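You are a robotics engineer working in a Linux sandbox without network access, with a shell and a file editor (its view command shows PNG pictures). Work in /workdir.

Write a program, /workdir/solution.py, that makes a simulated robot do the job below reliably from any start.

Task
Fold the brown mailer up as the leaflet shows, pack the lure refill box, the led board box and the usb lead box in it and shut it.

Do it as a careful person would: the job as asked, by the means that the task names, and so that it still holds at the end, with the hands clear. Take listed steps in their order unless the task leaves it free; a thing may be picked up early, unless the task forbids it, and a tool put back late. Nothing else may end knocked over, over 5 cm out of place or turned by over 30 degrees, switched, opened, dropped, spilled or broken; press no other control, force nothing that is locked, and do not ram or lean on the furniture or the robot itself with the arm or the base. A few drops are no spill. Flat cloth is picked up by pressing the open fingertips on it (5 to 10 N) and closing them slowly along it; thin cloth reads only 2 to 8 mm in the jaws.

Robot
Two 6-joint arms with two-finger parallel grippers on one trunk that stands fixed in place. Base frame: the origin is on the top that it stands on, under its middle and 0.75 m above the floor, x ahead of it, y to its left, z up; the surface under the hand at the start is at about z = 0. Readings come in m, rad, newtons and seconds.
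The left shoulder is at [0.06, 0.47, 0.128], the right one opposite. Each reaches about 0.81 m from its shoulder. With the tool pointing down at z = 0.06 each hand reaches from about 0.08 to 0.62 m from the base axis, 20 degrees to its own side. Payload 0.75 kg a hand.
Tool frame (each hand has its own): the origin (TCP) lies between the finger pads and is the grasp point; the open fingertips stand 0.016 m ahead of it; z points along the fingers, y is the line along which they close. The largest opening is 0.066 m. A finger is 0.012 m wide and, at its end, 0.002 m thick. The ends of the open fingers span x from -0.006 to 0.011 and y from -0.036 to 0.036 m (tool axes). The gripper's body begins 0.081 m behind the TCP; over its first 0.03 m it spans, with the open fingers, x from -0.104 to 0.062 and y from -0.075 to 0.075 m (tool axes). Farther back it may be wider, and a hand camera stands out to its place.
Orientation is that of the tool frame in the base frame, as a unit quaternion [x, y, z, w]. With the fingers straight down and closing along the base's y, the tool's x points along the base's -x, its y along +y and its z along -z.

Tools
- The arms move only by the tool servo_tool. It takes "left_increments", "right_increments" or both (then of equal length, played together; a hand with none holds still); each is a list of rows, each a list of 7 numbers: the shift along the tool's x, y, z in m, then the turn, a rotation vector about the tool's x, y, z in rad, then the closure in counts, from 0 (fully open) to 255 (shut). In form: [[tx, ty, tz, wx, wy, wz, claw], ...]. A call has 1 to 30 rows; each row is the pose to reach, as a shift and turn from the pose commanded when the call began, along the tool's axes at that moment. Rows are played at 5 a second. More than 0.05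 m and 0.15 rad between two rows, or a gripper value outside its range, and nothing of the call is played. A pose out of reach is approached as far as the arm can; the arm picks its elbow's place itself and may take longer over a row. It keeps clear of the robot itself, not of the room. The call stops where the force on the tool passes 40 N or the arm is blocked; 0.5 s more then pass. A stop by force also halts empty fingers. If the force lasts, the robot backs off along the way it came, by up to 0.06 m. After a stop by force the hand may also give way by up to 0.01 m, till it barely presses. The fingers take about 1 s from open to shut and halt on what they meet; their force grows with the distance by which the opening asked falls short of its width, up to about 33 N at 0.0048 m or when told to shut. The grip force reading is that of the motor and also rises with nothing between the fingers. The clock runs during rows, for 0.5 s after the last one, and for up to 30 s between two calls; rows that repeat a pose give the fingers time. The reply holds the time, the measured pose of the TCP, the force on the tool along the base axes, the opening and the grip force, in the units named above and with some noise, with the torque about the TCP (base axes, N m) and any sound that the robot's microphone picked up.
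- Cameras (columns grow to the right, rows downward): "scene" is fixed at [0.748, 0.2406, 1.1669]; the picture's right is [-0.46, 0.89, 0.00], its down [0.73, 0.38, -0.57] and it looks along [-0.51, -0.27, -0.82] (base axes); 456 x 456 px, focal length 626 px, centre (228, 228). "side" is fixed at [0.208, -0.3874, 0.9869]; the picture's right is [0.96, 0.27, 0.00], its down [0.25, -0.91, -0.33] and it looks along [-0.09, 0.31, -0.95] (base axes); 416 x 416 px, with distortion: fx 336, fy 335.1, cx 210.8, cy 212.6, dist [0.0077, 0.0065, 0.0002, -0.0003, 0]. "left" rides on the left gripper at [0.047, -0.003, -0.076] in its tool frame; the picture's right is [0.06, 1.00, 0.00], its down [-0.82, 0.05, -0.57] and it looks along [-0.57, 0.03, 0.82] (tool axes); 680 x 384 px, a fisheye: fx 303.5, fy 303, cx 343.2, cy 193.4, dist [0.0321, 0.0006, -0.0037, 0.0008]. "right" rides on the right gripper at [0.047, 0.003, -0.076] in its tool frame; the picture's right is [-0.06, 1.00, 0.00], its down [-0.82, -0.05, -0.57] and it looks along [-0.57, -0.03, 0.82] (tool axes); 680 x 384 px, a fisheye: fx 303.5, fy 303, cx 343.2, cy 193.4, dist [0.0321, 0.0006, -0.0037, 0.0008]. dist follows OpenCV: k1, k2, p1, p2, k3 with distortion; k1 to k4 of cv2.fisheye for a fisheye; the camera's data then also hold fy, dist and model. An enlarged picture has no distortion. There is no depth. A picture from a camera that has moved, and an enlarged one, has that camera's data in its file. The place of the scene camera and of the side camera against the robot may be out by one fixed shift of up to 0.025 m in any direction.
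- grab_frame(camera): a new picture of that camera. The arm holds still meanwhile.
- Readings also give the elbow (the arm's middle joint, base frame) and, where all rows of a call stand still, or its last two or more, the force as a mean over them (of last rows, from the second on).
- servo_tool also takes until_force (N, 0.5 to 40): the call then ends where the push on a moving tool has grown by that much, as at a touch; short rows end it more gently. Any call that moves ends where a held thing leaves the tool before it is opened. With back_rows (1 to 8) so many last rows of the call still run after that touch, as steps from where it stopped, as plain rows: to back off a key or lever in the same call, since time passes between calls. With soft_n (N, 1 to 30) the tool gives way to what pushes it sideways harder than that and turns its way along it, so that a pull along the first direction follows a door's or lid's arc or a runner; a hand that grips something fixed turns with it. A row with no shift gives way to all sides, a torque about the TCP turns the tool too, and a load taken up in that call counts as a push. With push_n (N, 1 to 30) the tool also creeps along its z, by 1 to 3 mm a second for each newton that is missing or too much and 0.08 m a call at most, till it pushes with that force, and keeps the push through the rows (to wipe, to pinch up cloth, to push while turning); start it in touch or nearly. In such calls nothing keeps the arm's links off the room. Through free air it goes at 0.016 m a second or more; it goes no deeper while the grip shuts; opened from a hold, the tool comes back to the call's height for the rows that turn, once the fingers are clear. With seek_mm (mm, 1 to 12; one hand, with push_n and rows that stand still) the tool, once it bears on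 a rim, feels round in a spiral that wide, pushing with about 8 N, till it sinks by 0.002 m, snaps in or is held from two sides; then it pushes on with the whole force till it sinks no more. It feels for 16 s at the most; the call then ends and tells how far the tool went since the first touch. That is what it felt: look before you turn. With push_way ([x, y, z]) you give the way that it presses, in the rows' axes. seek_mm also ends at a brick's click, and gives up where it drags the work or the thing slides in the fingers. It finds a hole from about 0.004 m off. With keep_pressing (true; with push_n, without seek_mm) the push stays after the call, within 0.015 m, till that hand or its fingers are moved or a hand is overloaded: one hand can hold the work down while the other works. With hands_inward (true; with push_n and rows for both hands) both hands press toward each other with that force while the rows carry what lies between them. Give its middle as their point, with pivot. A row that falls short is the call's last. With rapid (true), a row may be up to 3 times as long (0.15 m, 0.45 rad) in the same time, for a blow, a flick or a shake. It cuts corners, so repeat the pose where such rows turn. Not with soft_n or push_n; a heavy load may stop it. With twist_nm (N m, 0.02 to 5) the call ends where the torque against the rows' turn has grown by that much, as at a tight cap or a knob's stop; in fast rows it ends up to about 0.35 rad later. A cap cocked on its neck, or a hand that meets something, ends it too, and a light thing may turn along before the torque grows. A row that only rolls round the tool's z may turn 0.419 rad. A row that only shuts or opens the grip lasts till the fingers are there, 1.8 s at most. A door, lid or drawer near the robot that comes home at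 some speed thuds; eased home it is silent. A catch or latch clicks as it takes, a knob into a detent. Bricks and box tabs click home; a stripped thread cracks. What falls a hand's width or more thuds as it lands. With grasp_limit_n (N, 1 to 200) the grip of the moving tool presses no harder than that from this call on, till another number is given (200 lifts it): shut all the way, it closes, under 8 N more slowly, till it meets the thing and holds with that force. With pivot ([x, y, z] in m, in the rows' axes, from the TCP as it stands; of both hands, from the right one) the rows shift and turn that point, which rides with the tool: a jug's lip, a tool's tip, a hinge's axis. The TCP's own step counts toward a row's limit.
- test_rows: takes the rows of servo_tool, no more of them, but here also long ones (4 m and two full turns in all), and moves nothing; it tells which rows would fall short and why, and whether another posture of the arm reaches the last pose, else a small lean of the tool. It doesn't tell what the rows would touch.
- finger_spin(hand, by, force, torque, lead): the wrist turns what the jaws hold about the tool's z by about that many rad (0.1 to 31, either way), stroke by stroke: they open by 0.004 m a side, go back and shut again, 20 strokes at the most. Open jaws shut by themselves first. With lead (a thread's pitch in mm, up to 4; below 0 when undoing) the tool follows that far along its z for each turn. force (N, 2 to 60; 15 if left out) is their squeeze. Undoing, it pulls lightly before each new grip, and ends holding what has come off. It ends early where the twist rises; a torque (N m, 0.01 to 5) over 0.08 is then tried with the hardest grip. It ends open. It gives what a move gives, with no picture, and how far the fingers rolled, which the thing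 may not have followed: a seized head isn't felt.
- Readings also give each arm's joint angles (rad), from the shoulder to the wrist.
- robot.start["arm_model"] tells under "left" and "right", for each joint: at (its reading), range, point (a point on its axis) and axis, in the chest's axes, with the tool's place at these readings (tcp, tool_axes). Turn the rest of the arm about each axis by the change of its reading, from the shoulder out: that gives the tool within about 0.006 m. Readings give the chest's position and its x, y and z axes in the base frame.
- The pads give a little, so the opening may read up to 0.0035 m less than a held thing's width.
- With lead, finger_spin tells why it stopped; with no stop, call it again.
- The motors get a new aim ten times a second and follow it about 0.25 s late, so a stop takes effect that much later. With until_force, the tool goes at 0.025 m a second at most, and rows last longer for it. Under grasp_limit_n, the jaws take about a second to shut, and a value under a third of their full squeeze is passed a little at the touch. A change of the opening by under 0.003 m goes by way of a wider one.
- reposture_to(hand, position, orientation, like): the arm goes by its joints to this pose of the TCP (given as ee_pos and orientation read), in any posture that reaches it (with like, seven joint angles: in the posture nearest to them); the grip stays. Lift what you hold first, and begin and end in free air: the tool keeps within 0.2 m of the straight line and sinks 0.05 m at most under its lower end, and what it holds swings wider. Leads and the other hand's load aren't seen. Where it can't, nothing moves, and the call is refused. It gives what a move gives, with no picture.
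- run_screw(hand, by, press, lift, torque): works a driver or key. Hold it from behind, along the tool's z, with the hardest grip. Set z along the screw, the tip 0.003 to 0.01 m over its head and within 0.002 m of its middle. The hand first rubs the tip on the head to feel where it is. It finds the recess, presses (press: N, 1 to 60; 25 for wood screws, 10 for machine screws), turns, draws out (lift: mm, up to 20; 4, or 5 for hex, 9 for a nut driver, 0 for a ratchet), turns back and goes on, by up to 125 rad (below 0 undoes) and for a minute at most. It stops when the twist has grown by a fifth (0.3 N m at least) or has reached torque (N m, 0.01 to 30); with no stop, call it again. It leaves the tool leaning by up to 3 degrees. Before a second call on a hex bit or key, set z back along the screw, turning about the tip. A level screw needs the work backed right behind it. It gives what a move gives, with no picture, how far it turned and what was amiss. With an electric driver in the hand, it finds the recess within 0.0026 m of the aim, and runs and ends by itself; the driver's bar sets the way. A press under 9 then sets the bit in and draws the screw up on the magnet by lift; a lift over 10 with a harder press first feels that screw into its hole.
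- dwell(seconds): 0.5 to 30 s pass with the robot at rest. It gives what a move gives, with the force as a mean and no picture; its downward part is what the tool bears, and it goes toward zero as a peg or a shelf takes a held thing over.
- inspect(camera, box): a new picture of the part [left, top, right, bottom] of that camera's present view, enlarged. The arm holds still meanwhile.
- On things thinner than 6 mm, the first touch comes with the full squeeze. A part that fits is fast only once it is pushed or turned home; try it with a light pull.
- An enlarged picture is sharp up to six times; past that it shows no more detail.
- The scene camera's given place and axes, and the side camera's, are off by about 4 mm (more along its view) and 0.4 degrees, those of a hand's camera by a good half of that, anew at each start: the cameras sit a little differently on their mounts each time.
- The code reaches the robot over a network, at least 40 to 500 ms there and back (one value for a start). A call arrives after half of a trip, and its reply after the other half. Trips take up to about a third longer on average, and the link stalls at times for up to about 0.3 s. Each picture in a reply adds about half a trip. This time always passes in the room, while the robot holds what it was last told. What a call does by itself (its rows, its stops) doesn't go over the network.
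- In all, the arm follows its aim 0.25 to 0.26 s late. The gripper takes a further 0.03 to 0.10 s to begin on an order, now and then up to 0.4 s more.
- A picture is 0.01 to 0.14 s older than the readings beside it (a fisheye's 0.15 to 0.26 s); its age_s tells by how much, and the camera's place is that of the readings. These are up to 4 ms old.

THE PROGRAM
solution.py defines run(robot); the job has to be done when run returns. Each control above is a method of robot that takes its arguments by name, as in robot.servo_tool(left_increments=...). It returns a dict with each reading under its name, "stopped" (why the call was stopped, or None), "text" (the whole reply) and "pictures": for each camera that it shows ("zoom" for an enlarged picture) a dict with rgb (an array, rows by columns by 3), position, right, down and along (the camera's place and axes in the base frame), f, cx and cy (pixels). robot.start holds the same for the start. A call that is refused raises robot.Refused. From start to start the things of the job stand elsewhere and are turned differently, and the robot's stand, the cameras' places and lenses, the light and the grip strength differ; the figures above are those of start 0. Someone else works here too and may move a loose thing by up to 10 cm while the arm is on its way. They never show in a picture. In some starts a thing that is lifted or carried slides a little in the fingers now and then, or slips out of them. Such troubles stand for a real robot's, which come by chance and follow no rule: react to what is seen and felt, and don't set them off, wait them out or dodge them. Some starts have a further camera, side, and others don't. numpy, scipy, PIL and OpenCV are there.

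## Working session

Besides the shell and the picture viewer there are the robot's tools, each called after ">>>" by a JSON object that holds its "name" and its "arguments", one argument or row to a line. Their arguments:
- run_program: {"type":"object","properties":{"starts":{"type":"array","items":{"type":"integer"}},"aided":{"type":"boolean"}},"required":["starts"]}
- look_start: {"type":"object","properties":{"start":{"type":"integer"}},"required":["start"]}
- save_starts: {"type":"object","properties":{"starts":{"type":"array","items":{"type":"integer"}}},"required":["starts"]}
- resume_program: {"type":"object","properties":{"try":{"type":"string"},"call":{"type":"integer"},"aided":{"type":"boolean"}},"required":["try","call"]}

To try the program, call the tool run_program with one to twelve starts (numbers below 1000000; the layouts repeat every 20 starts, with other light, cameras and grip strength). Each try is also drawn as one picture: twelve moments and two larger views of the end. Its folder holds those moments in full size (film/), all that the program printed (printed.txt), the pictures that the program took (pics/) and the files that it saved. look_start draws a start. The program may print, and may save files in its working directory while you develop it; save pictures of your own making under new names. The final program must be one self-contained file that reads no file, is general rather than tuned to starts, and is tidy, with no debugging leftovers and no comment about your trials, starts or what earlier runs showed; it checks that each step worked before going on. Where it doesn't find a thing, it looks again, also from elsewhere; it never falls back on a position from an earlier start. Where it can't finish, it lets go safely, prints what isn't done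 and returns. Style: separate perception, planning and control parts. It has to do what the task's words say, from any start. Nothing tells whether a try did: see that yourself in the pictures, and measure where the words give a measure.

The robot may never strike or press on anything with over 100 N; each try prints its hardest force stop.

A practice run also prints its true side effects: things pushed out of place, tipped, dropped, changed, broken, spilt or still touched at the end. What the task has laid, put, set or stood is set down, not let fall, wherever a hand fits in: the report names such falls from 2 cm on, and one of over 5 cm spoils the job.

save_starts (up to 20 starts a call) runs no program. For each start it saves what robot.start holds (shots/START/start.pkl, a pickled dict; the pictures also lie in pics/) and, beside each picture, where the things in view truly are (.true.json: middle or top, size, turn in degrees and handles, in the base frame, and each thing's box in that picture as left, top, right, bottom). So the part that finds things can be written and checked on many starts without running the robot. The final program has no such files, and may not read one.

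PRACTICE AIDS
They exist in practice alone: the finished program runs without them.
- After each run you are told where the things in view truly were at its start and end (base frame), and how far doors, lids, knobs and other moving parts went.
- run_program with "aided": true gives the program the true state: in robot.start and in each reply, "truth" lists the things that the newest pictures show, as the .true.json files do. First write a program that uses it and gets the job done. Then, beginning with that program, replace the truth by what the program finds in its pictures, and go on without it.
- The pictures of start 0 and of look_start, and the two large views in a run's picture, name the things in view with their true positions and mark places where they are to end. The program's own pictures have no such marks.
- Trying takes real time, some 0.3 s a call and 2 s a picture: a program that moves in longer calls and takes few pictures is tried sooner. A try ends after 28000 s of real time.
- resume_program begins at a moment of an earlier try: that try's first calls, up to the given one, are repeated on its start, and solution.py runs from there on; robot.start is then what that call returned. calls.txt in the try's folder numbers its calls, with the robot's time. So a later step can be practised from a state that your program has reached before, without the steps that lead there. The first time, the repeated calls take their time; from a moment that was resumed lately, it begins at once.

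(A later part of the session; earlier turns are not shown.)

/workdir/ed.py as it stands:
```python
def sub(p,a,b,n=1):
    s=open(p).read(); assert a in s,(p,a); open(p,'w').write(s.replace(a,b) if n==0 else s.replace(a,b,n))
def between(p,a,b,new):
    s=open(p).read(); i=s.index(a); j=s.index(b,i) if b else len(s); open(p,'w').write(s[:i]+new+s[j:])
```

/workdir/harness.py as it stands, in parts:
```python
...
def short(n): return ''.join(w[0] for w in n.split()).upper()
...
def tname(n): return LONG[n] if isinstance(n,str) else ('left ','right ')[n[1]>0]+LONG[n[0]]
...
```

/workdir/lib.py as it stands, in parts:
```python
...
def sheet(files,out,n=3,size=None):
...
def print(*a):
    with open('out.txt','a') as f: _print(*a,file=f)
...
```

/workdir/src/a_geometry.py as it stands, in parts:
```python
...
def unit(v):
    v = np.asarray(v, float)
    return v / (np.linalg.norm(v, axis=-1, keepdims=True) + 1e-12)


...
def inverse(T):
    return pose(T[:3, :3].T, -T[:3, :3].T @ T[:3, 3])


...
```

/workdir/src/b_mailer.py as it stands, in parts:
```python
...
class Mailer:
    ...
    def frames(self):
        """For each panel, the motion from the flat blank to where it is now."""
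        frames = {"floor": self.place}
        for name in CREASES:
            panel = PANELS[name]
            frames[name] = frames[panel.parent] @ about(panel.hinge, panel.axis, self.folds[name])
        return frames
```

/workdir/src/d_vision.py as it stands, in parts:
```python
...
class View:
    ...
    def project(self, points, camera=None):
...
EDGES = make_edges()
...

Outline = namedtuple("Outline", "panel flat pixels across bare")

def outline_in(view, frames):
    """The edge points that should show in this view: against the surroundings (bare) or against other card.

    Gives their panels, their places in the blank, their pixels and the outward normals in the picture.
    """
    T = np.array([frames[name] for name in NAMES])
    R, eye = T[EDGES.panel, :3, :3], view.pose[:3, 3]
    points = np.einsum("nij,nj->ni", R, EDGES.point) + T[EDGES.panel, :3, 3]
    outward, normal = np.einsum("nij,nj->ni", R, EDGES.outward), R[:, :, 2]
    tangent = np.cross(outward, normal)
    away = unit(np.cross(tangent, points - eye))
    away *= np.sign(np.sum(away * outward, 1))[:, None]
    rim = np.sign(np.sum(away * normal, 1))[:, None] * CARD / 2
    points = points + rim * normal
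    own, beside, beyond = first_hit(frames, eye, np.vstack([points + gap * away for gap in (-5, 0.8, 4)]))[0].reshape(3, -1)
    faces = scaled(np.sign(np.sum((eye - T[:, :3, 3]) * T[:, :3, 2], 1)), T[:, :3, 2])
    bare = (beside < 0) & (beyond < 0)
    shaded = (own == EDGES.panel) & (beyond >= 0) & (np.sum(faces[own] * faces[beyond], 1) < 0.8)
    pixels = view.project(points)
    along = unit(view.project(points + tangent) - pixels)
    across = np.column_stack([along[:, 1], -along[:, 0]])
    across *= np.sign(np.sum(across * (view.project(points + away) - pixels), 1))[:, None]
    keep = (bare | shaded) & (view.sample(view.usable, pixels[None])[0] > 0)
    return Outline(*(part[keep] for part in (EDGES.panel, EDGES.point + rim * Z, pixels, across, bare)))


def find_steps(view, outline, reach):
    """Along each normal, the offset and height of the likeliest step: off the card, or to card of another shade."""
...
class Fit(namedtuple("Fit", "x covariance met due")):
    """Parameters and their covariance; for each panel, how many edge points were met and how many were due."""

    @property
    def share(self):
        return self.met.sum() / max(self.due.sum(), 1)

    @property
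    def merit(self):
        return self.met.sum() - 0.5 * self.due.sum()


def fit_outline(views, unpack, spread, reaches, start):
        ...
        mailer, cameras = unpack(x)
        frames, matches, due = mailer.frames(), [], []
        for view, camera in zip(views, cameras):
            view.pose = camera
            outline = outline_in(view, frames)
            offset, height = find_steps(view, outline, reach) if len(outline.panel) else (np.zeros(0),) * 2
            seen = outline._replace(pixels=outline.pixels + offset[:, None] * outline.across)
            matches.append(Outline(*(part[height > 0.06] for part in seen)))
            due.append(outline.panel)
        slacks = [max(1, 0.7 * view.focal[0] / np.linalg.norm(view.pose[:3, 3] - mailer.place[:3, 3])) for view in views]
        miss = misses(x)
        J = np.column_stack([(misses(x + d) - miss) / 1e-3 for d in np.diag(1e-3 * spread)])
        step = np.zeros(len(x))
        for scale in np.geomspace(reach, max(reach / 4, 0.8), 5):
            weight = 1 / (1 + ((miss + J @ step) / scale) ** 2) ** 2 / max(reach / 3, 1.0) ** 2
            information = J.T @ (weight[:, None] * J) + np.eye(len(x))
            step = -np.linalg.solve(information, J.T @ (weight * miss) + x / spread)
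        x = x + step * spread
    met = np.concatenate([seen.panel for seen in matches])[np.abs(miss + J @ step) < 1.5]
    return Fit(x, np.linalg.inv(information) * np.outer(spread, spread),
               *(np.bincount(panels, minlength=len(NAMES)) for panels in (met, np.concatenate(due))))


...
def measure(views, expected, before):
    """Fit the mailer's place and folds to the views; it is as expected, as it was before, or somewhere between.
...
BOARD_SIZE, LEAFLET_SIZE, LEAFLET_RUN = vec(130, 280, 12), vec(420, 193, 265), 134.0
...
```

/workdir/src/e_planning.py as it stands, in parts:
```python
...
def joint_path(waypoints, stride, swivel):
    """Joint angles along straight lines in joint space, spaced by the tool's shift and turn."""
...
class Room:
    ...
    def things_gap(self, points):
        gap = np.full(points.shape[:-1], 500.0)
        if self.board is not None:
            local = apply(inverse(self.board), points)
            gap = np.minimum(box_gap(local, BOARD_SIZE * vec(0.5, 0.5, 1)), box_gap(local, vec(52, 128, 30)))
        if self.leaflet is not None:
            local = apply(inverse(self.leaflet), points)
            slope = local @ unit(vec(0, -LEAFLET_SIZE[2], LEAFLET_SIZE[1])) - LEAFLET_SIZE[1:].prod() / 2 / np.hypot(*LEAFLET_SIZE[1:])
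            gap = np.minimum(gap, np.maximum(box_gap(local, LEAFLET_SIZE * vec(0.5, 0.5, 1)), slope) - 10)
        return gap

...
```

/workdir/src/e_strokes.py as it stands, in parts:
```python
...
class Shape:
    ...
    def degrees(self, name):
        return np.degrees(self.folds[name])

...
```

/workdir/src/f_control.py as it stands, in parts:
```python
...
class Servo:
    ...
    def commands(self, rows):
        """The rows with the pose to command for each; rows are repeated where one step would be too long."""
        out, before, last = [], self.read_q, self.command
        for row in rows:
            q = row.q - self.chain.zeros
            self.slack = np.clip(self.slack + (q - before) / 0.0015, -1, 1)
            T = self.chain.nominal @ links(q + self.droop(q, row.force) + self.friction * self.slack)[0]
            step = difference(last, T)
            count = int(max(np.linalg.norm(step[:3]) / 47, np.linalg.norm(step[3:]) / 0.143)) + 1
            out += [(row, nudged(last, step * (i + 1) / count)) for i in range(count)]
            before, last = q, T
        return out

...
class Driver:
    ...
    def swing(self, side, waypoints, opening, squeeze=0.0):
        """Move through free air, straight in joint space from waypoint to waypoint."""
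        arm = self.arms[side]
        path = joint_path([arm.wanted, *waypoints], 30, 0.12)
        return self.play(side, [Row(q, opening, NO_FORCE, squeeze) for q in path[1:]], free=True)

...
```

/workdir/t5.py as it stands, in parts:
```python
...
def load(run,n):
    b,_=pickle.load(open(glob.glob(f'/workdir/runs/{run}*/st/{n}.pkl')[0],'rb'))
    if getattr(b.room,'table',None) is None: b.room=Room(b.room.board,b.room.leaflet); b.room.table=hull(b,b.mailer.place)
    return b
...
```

View /workdir/my/leaf.png

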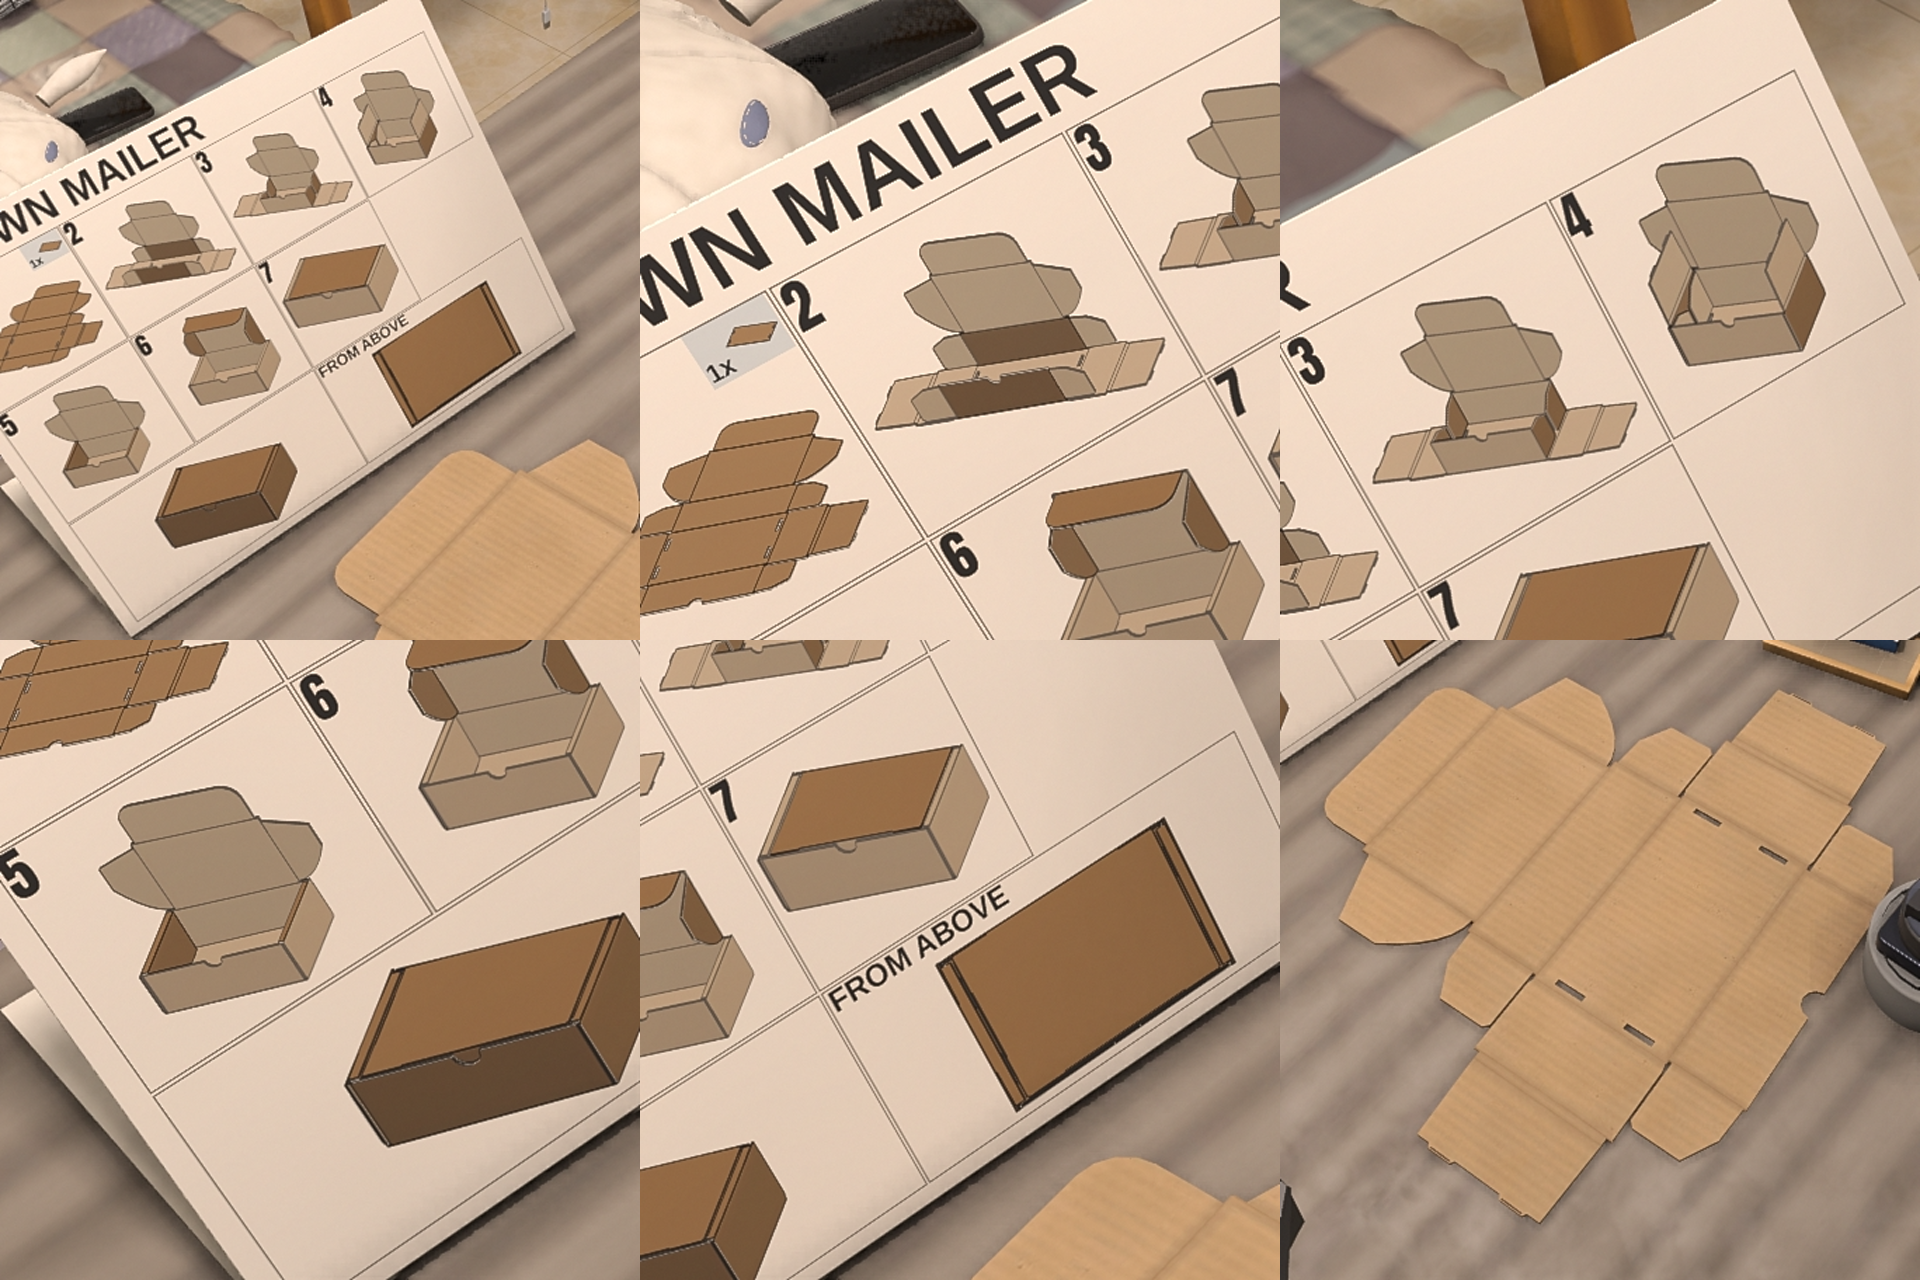

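```bash
cd /workdir && cat runs/030_start8/out.txt | cut -c1-220 | head -90; ls runs/030_start8 runs/027_start8 | head -80; cat shots/8/pics/000_scene.true.json | head -c 3000
```

```text
  [79] seen sh0.96 mv [ 0.9 -1.6  0.2] | FW=76? | [208, -12, 2] -109 t0
 plan 0.0 R:alo=30,asi=0,fli=-1 3s
-- tuck 2.3 14 13.5 -2.5
  [82] glance sh0.92 mv [-0.4  2.3 -0.1] 
  [84] set A,B [(-5.5, 1.5), (60.5, -0.9)] want [(-2.5, 3.0), (62.4, 0.4)] op 66.0 F out,up 3 20 | FW=76? | [208, -12, 2] -109 t0
  [85] grip A,B [(-5.8, 2.0), (55.9, -0.4)] want [(-2.5, 3.0), (56.3, 0.6)] op 61.8 F out,up -1 16 | FW=76? | [208, -12, 2] -109 t0
  [87] fold A,B [(-2.7, 2.6), (43.5, 10.8)] want [(-2.8, 2.4), (55.0, 13.3)] op 46.9 F out,up 3 11 | FW=76? | [206, -11, 2] -110 t0
 plan 0.0 R:alo=30,asi=0,fli=-1 0s
-- tuck 4 14 13.5 0.5
  [92] glance sh0.98 mv [ 0.3 -4.  -0.8] 
  [94] set A,B [(-0.7, 2.7), (64.7, -0.9)] want [(0.5, 3.0), (65.3, -1.5)] op 65.5 F out,up 3 21 | FW=76? | [204, -11, 2] -110 t0
  [95] grip A,B [(5.4, 2.4), (55.3, -0.2)] want [(0.5, 3.0), (56.2, -0.9)] op 50.0 F out,up 7 10 | FW=76? | [204, -11, 2] -110 t0
  [97] fold A,B [(5.8, 3.9), (53.2, 11.2)] want [(0.1, 3.1), (55.3, 11.8)] op 47.9 F out,up 6 11 | FW=76? TF=12 | [203, -9, 2] -111 t0
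 plan 0.0 R:alo=30,asi=0,fli=-1 0s
-- tuck 0.6 14 13.5 0.5
  [102] glance sh0.94 mv [-2.8 -5.1 -1.4] 
  [104] set A,B [(-1.4, 1.5), (64.4, 0.9)] want [(0.5, 3.0), (65.5, 2.3)] op 65.8 F out,up 2 25 | FW=76? | [200, -7, 2] -111 t0
  [105] grip A,B [(4.6, 2.3), (54.1, 2.2)] want [(0.5, 3.0), (56.3, 2.4)] op 49.5 F out,up 4 10 | FW=76? | [199, -7, 2] -111 t0
  [107] fold A,B [(6.0, 2.4), (48.5, 11.7)] want [(0.1, 3.1), (54.6, 15.1)] op 43.5 F out,up 5 9 | FW=76? | [198, -6, 2] -111 t0
 plan 0.0 R:alo=30,asi=0,fli=-1 0s
-- tuck 2.3 22 13.5 0.5
  [112] glance sh0.96 mv [ 1.  -7.8 -0.5] 
  [114] set A,B [(-2.5, 1.3), (63.4, -1.2)] want [(0.5, 3.0), (65.4, 0.4)] op 66.0 F out,up 5 31 | FW=76? | [193, -5, 2] -112 t0
  [115] grip A,B [(-1.8, 1.9), (55.6, 0.3)] want [(0.5, 3.0), (56.3, 0.8)] op 57.4 F out,up 5 15 | FW=76? | [192, -6, 2] -112 t0
  [117] fold A,B [(-1.5, 2.1), (53.1, 12.1)] want [(0.1, 3.1), (55.0, 13.4)] op 55.5 F out,up 5 13 | FW=76? TF=13 | [191, -5, 2] -112 t0
 plan 0.0 R:alo=0,asi=0,fli=-1 0s
-- tuck 2.3 22 13.5 4
  [122] glance sh1.00 mv [-0.1 -1.1 -0.9] 
  [124] set A,B [(2.4, 1.5), (68.3, -1.1)] want [(4.0, 3.0), (68.9, 0.4)] op 65.9 F out,up 4 31 | FW=76? | [191, -5, 2] -113 t0
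  [125] grip A,B [(2.1, 2.1), (55.2, 0.4)] want [(4.0, 3.0), (56.3, 0.9)] op 53.2 F out,up 3 14 | FW=76? | [190, -6, 2] -113 t0
  [127] fold A,B [(2.5, 2.3), (42.1, 9.3)] want [(3.6, 3.9), (55.0, 13.6)] op 40.2 F out,up 1 12 | FW=76? | [190, -6, 2] -113 t0
 plan 0.0 R:alo=0,asi=0,fli=-1 0s
-- tuck 2.3 14 9 0.5
  [131] glance sh1.00 mv [ 1.4 -1.  -0.5] 
  [133] set A,B [(-1.8, 1.3), (63.7, -1.3)] want [(0.5, 3.0), (65.4, 0.4)] op 65.6 F out,up 2 23 | FW=76? | [189, -6, 2] -113 t0
  [134] grip A,B [(-1.3, 2.1), (55.7, 0.0)] want [(0.5, 3.0), (56.3, 0.8)] op 57.1 F out,up 4 10 | FW=76? | [189, -6, 2] -113 t0
  [136] fold A,B [(-1.9, 2.4), (53.8, 12.7)] want [(0.1, 3.1), (55.0, 13.4)] op 56.6 F out,up 4 9 | FW=76? TF=13 | [189, -6, 2] -114 t0
 plan 0.0 R:alo=0,asi=0,fli=-1 0s
-- tuck 2.3 22 20 2
  [140] glance sh1.00 mv [ 1.2 -0.7 -0.7] 
  [142] set A,B [(0.3, 1.3), (65.4, -1.3)] want [(2.0, 3.0), (66.9, 0.4)] op 65.1 F out,up 2 32 | FW=76? | [188, -6, 2] -114 t0
  [143] grip A,B [(7.6, 2.3), (53.2, 1.1)] want [(2.0, 3.0), (56.3, 0.8)] op 45.6 F out,up 3 13 | FW=76? | [186, -6, 2] -114 t0
  [145] fold A,B [(7.9, 2.2), (49.1, 9.8)] want [(1.6, 3.4), (55.0, 13.5)] op 41.9 F out,up 5 14 | FW=76? | [186, -6, 2] -115 t0
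 plan 0.0 L:alo=-30,asi=0,fli=1 0s
-- ('inner', -1) 2.3 14 13.5 -2.5
  [151] glance sh0.63 mv [ 3.3 -5.4 -0.6] FW~90 
  [153] set A,B [(-0.2, 1.2), (65.0, -1.3)] want [(-2.5, 3.0), (62.4, 0.4)] op 65.2 F out,up 1 24 | FW=75 | [184, -5, 2] -115 t0
  [154] grip A,B [(1.5, 1.3), (62.5, -1.0)] want [(-2.5, 3.0), (60.4, 0.5)] op 61.1 F out,up 3 13 | FW=75 | [184, -4, 2] -115 t0
  [156] fold A,B [(1.3, 2.2), (61.1, 13.3)] want [(-2.8, 2.4), (59.1, 14.1)] op 60.8 F out,up 6 17 | FW=75 LIW=13 | [184, -5, 2] -115 t0
 plan 0.0 L:alo=-30,asi=0,fli=1 0s
-- ('inner', -1) 4 14 13.5 0.5
  [161] glance sh0.62 mv [ 3.7 -5.7 -0.4] FW~90 
  [163] set A,B [(1.8, 3.1), (67.7, -1.2)] want [(0.5, 3.0), (65.3, -1.5)] op 66.0 F out,up 1 25 | FW=75 | [184, -5, 2] -114 t0
  [164] grip A,B [(13.6, 1.8), (63.9, -0.9)] want [(0.5, 3.0), (60.4, -1.2)] op 50.4 F out,up 11 21 | FW=75 | [184, -3, 2] -115 t0
  [166] fold A,B [(10.0, 4.2), (59.7, 12.1)] want [(0.1, 3.1), (59.4, 12.5)] op 50.3 F out,up 8 16 | FW=75 LIW=12 | [184, -6, 2] -114 t0
 plan 0.0 L:alo=-30,asi=0,fli=1 0s
-- ('inner', -1) 0.6 14 13.5 0.5
  [171] glance sh0.66 mv [10.3 -5.6 -0.4] FW~90 
  [173] set A,B [(1.0, 1.5), (66.4, 0.9)] want [(0.5, 3.0), (65.5, 2.3)] op 65.4 F out,up 3 23 | FW=75 | [181, -11, 2] -114 t0
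  [174] grip A,B [(2.8, 1.8), (55.5, 1.3)] want [(0.5, 3.0), (60.5, 2.4)] op 52.7 F out,up 1 12 | FW=75 | [181, -10, 2] -114 t0
  [176] fold A,B [(5.1, 1.9), (51.4, 12.0)] want [(0.1, 3.1), (58.8, 16.0)] op 47.4 F out,up 4 13 | FW=75 | [181, -10, 2] -114 t0
 plan 0.0 L:alo=-30,asi=0,fli=1 0s
-- ('inner', -1) 2.3 22 13.5 0.5
  [181] glance sh0.65 mv [12.1 -7.4 -0.3] FW~90 
  [183] set A,B [(2.5, 1.5), (67.8, -1.1)] want [(0.5, 3.0), (65.4, 0.4)] op 65.4 F out,up 0 35 | FW=75 | [179, -12, 2] -114 t0
  [184] grip A,B [(3.8, 1.5), (54.4, -0.6)] want [(0.5, 3.0), (60.5, 0.6)] op 50.6 F out,up 2 20 | FW=75 | [180, -11, 2] -114 t0
  [186] fold A,B [(4.0, 1.9), (50.3, 9.6)] want [(0.1, 3.1), (59.1, 14.2)] op 47.0 F out,up 2 18 | FW=75 | [180, -11, 2] -114 t0
 plan 0.0 L:alo=-30,asi=0,fli=1 0s
-- ('inner', -1) 2.3 22 13.5 4
  [190] glance sh0.64 mv [10.2 -9.2 -0.2] FW~90 LOW~90 
  [192] set A,B [(5.2, 1.5), (70.7, -1.0)] want [(4.0, 3.0), (68.9, 0.4)] op 65.5 F out,up 3 31 | FW=75 | [178, -10, 2] -114 t0
  [193] grip A,B [(5.9, 1.4), (55.1, -0.7)] want [(4.0, 3.0), (60.5, 0.7)] op 49.2 F out,up 0 17 | FW=75 | [178, -9, 2] -114 t0
  [195] fold A,B [(6.8, 1.8), (51.0, 9.3)] want [(3.6, 3.9), (59.1, 14.4)] op 44.8 F out,up 1 16 | FW=75 | [178, -9, 2] -114 t0
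 plan 0.0 L:alo=-30,asi=0,fli=1 0s
-- ('inner', -1) 2.3 14 9 0.5
  [199] glance sh0.60 mv [  8.5 -11.8   0.1] FW~90 
  [201] set A,B [(1.9, 1.6), (67.0, -0.9)] want [(0.5, 3.0), (65.4, 0.4)] op 65.2 F out,up 1 24 | FW=75 | [176, -7, 2] -114 t0
  [202] grip A,B [(3.0, 1.6), (57.2, -0.5)] want [(0.5, 3.0), (60.5, 0.6)] op 54.3 F out,up 1 12 | FW=75 | [176, -6, 2] -114 t0
  [204] fold A,B [(4.0, 1.8), (51.8, 10.6)] want [(0.1, 3.1), (59.1, 14.2)] op 48.6 F out,up 3 13 | FW=75 | [176, -5, 2] -114 t0
 plan 0.0 L:alo=-30,asi=0,fli=1 0s
-- ('inner', -1) 2.3 22 20 2
  [208] glance sh0.63 mv [  7.5 -14.2   0.1] FW~90 
  [210] set A,B [(2.3, 1.7), (68.0, -1.1)] want [(2.0, 3.0), (66.9, 0.4)] op 65.7 F out,up -4 34 | FW=75 | [174, -5, 2] -114 t0
  [211] grip A,B [(7.0, 1.5), (61.3, -0.4)] want [(2.0, 3.0), (60.5, 0.7)] op 54.3 F out,up 2 18 | FW=75 | [176, -2, 2] -114 t0
  [213] fold A,B [(6.8, 3.4), (59.7, 12.9)] want [(1.6, 3.4), (59.1, 14.3)] op 53.8 F out,up 10 23 | FW=75 LIW=13 | [176, -2, 2] -114 t0
runs/027_start8:
calls.txt
f429.pkl
f429.png
f459.pkl
f459.png
film.png
o106.pkl
o106.png
o139.pkl
o139.png
o172.pkl
o172.png
o205.pkl
o205.png
o238.pkl
o238.png
o248.pkl
o248.png
o283.pkl
o283.png
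o318.pkl
o318.png
o328.pkl
o328.png
o363.pkl
o363.png
o384.pkl
o384.png
o403.pkl
o403.png
o422.pkl
o422.png
o441.pkl
o441.png
o451.pkl
o451.png
o473.pkl
o473.png
o484.pkl
o484.png
o85.pkl
o85.png
out.txt
printed.txt
solution.py
st

runs/030_start8:
calls.txt
f107.png
f117.png
f127.png
f136.png
f145.png
f156.png
f166.png
f176.png
f186.png
f195.png
f204.png
f213.png
f87.png
f97.png
film.png
o102.pkl
o102.png
o112.pkl
o112.png
o122.pkl
o122.png
o131.pkl
o131.png
o140.pkl
o140.png
o151.pkl
o151.png
o161.pkl
o161.png
o171.pkl
{"time_s": 0.0, "things": [{"name": "brown mailer", "centre": [0.206, -0.016, 0.002], "size": [0.186, 0.113, 0.003], "yaw": -109.0, "tilt": 0, "foot_top_z": [0.0, 0.003], "box": [204, 240, 278, 296]}, {"name": "lure refill box", "centre": [0.133, -0.321, 0.02], "size": [0.075, 0.046, 0.016], "yaw": -94.0, "tilt": 0, "foot_top_z": [0.012, 0.028], "box": [302, 198, 328, 222]}, {"name": "brown mailer inside", "top": [0.21, -0.018, 0.003], "size": [0.142, 0.086], "yaw": -109.0}, {"name": "led board box", "centre": [0.221, -0.322, 0.02], "size": [0.07, 0.05, 0.016], "yaw": -91.0, "tilt": 0, "foot_top_z": [0.012, 0.028], "box": [279, 186, 304, 209]}, {"name": "usb lead box", "centre": [0.309, -0.322, 0.021], "size": [0.08, 0.042, 0.017], "yaw": -87.0, "tilt": 0, "foot_top_z": [0.012, 0.029], "box": [256, 174, 280, 197]}, {"name": "spares board", "centre": [0.221, -0.322, 0.006], "size": [0.13, 0.28, 0.012], "yaw": -91.0, "tilt": 0, "foot_top_z": [0.0, 0.012], "box": [244, 169, 340, 234]}, {"name": "brown mailer right lid wing", "centre": [0.338, -0.172, 0.002], "handles": [[0.341, -0.198, 0.002]], "moves": "turns", "axis": [-0.95, 0.32, 0.0], "pivot": [0.343, -0.15, 0.002], "now": 0.0, "shut_open": [90.0, 0.0], "box": [220, 204, 244, 228]}, {"name": "brown mailer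 right back ear", "centre": [0.251, -0.153, 0.002], "handles": [[0.241, -0.17, 0.002]], "moves": "turns", "axis": [-0.95, 0.32, 0.0], "pivot": [0.261, -0.13, 0.002], "now": 0.0, "shut_open": [90.0, 0.0], "box": [242, 223, 266, 240]}, {"name": "brown mailer right inner wall", "centre": [0.143, -0.2, 0.002], "handles": [[0.136, -0.222, 0.002]], "moves": "turns", "axis": [-0.95, 0.32, 0.0], "pivot": [0.153, -0.171, 0.002], "now": 0.0, "shut_open": [90.0, 0.0], "box": [273, 222, 310, 253]}, {"name": "brown mailer left inner wall", "centre": [0.269, 0.167, 0.002], "handles": [[0.276, 0.189, 0.002]], "moves": "turns", "axis": [0.95, -0.32, 0.0], "pivot": [0.259, 0.138, 0.002], "now": 0.0, "shut_open": [90.0, 0.0], "box": [167, 282, 206, 319]}, {"name": "brown mailer right wall top", "centre": [0.154, -0.168, 0.002], "moves": "turns", "axis": [-0.95, 0.32, 0.0], "pivot": [0.156, -0.164, 0.002], "now": 0.0, "shut_open": [90.0, 0.0], "box": [272, 230, 295, 254]}, {"name": "brown mailer right outer wall", "centre": [0.166, -0.135, 0.002], "moves": "turns", "axis": [-0.95, 0.32, 0.0], "pivot": [0.176, -0.105, 0.002], "now": -0.0, "shut_open": [90.0, 0.0], "box": [255, 230, 295, 265]}, {"name": "brown mailer left wall top", "centre": [0.258, 0.135, 0.002], "moves": "turns", "axis": [0.95, -0.32, 0.0], "pivot": [0.257, 0.132, 0.002], "now": 0.0, "shut_open": [90.0, 0.0], "box": [185, 281, 208, 308]}, {"name": "brown mailer lid", "centre": [0.371, -0.073, 0.002], "moves": "turns", "axis": [-0.32, -0.95, 0.0], "pivot": [0.319, -0.055, 0.002], "now": -0.0, "shut_open": [90.0, 0.0], "box": [175, 207, 239, 254]}, {"name": "brown mailer tuck flap", "centre": [0.449, -0.099, 0.002], "handles": [[0.468, -0.106, 0.0
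```

```bash
cd /workdir && python3 - <<'E'
from ed import *
p='src/d_vision.py'
sub(p,'Outline = namedtuple("Outline", "panel flat pixels across bare")','Outline = namedtuple("Outline", "panel flat pixels across bare weight")')
sub(p,'''    Gives their panels, their places in the blank, their pixels and the outward normals in the picture.''',
'''    Gives their panels, their places in the blank, their pixels, the outward normals in the picture,
    and weights that tell how surely each would be seen.''')
sub(p,'''    along = unit(view.project(points + tangent) - pixels)
    across = np.column_stack([along[:, 1], -along[:, 0]])
''','''    along = view.project(points + tangent) - pixels
    weight = np.where(bare, 1, np.where(EDGES.crease, 0.15, 0.5)) * np.clip(np.linalg.norm(along, axis=1), 0.2, 1.5)
    across = unit(np.column_stack([along[:, 1], -along[:, 0]]))
''')
sub(p,'pixels, across, bare)))','pixels, across, bare, weight)))')
sub(p,'due.append(outline.panel)','due.append(outline)')
sub(p,'''    met = np.concatenate([seen.panel for seen in matches])[np.abs(miss + J @ step) < 1.5]
    return Fit(x, np.linalg.inv(information) * np.outer(spread, spread),
               *(np.bincount(panels, minlength=len(NAMES)) for panels in (met, np.concatenate(due))))
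''','''
    def tally(outlines, counted):
        panels, weights = np.hstack([(outline.panel, outline.weight) for outline in outlines])
        return np.bincount(panels.astype(int), weights * counted, len(NAMES))

    return Fit(x, np.linalg.inv(information) * np.outer(spread, spread), tally(matches, np.abs(miss + J @ step) < 1.5), tally(due, 1))
''')
sub(p,'how many edge points were met and how many were due','how much of its edges was met and how much was due')
p='src/e_planning.py'
sub(p,'''            slope = local @ unit(vec(0, -LEAFLET_SIZE[2], LEAFLET_SIZE[1])) - LEAFLET_SIZE[1:].prod() / 2 / np.hypot(*LEAFLET_SIZE[1:])
''','''            slope = (local + LEAFLET_SIZE[1] / 2 * Y) @ unit(vec(0, -LEAFLET_SIZE[2], LEAFLET_RUN))
''')
p='src/f_control.py'
sub(p,"out, before, last = [], self.read_q, self.command","out, before, last = [], self.aim if self.push.any() else self.read_q, self.command")
sub(p,"joint_path([arm.wanted, *waypoints], 30, 0.12)","joint_path([arm.wanted, *waypoints], 40, 0.13)")
E
cat > t6.py <<'E'
from exp import *
import sys
for f in sorted(glob.glob('runs/030*/o*.pkl')+glob.glob('runs/027*/o*.pkl'),key=lambda f:(f[:9],int(f.split('/o')[1][:-4]))):
    V,m,s0,res,tr=pickle.load(open(f,'rb'))
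    t=time.time(); s=measure(V,m,s0)
    bad=[f"{short(tname(c))}={np.degrees(s.mailer.folds[c]):.0f}/{tr[tname(c)]['now']:.0f}~{s.doubts[c]:.0f}" for c in CREASES if tname(c) in tr and not tr[tname(c)].get('old') and (abs(np.degrees(s.mailer.folds[c])-tr[tname(c)]['now'])>3 or s.doubts[c]>20)]
    builtins.print(f,len(V),round(s.share,2),xyt(inverse(m.place)@s.mailer.place),bad,round(time.time()-t,1))
E
timeout 300 python3 t6.py
```

```text
runs/027_start8/o85.pkl 4 0.96 [ 2.8 -2.2 -0.1] [] 0.5
runs/027_start8/o106.pkl 4 0.98 [-1.  -1.9  0.4] [] 0.3
runs/027_start8/o139.pkl 4 0.96 [-13.2  -4.8  -0.2] [] 0.3
runs/027_start8/o172.pkl 4 0.96 [-7.4 -5.1  0.4] [] 0.3
runs/027_start8/o205.pkl 4 0.95 [-12.4  -4.9   0.4] [] 0.3
runs/027_start8/o238.pkl 4 0.96 [-15.2   5.8  -1.6] [] 0.3
runs/027_start8/o248.pkl 4 0.95 [-0.2 -3.7  0.2] [] 0.3
runs/027_start8/o283.pkl 4 0.95 [  0.9 -10.   -0.9] [] 0.3
runs/027_start8/o318.pkl 4 0.96 [ 1.7 -8.5 -1.1] [] 0.4
runs/027_start8/o328.pkl 4 0.95 [-0.9 -1.9 -0.2] [] 0.4
runs/027_start8/o363.pkl 4 0.95 [-2.2 -9.8 -0.2] [] 0.3
runs/027_start8/o384.pkl 4 0.95 [-1.3 -6.2 -1. ] [] 0.3
runs/027_start8/o403.pkl 4 0.9 [-0.6 -4.3 -1. ] [] 0.3
runs/027_start8/o422.pkl 4 0.89 [ 0.1 -0.8 -0.4] [] 0.3
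runs/027_start8/o441.pkl 4 0.9 [ 3.1  4.1 -1.7] [] 0.3
runs/027_start8/o451.pkl 4 0.91 [-0.8  1.1 -1.1] [] 0.3
runs/027_start8/o473.pkl 4 0.9 [-1.2  1.7 -0.1] [] 0.3
runs/027_start8/o484.pkl 4 0.92 [ 1.2  1.7 -0.7] [] 0.3
runs/030_start8/o79.pkl 3 0.97 [ 0.9 -2.1  0.2] [] 0.2
runs/030_start8/o82.pkl 1 0.91 [-0.4  2.3 -0.1] [] 0.1
runs/030_start8/o92.pkl 1 0.98 [ 0.2 -4.  -0.8] [] 0.1
runs/030_start8/o102.pkl 1 0.94 [-2.8 -5.  -1.4] [] 0.1
runs/030_start8/o112.pkl 1 0.96 [ 0.9 -7.7 -0.5] [] 0.1
runs/030_start8/o122.pkl 1 1.0 [-0.1 -1.2 -0.9] [] 0.1
runs/030_start8/o131.pkl 1 1.0 [ 1.3 -1.  -0.5] [] 0.1
runs/030_start8/o140.pkl 1 1.0 [ 1.  -0.7 -0.7] [] 0.1
runs/030_start8/o151.pkl 1 0.81 [ 3.3 -5.3 -0.6] [] 0.1
runs/030_start8/o161.pkl 1 0.81 [ 3.7 -5.7 -0.4] [] 0.1
runs/030_start8/o171.pkl 1 0.81 [10.2 -5.5 -0.4] [] 0.1
runs/030_start8/o181.pkl 1 0.82 [12.1 -7.3 -0.3] [] 0.1
runs/030_start8/o190.pkl 1 0.81 [10.2 -9.2 -0.2] ['LOW=0/0~90'] 0.7
runs/030_start8/o199.pkl 1 0.81 [  8.4 -11.7   0.2] [] 0.1
runs/030_start8/o208.pkl 1 0.81 [  7.4 -14.1   0.1] [] 0.1
```

```bash
cd /workdir && cat > t7.py <<'E'
from exp import *
import sys
def marks(v,m,k=1):
    im=cv2.resize(v.rgb[:,:,::-1].astype(np.uint8),None,fx=k,fy=k,interpolation=cv2.INTER_CUBIC)
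    us=cv2.resize(v.usable,None,fx=k,fy=k,interpolation=cv2.INTER_NEAREST)==0; im[us,0]=np.minimum(im[us,0],195)+60
    o=outline_in(v,m.frames())
    if len(o.panel):
      off,h=find_steps(v,o,2.5)
      for u,a,b,w in zip(o.pixels,off,h,o.weight): cv2.circle(im,tuple((((u+.5)*k-.5)*8).astype(int)),int(6+9*w),(0,200,0) if b>.06 and abs(a)<1.5 else (0,0,255),-1,cv2.LINE_AA,3)
    return im
if __name__=='__main__':
  ims=[]
  for f in sys.argv[3:]:
    V,m,s0,res,tr=pickle.load(open(glob.glob('runs/'+f+'.pkl')[0],'rb')); s=measure(V,m,s0); ims+=[marks(v,s.mailer) for v in V]
    builtins.print(f,round(s.share,2),xyt(inverse(m.place)@s.mailer.place),[f"{short(tname(c))}={np.degrees(s.mailer.folds[c]):.0f}/{tr[tname(c)]['now']:.0f}{'?'*bool(tr[tname(c)].get('old'))}~{s.doubts[c]:.0f}" for c in CREASES if tname(c) in tr and (abs(np.degrees(s.mailer.folds[c])-tr[tname(c)]['now'])>3 or s.doubts[c]>9)])
  sheet(ims,n=int(sys.argv[1]),H=int(sys.argv[2]))
E
python3 t7.py 2 384 '030*/o190' '030*/o102'
```

```text
030*/o190 0.81 [10.2 -9.2 -0.2] ['LOW=0/0~90']
030*/o102 0.94 [-2.8 -5.  -1.4] []
```

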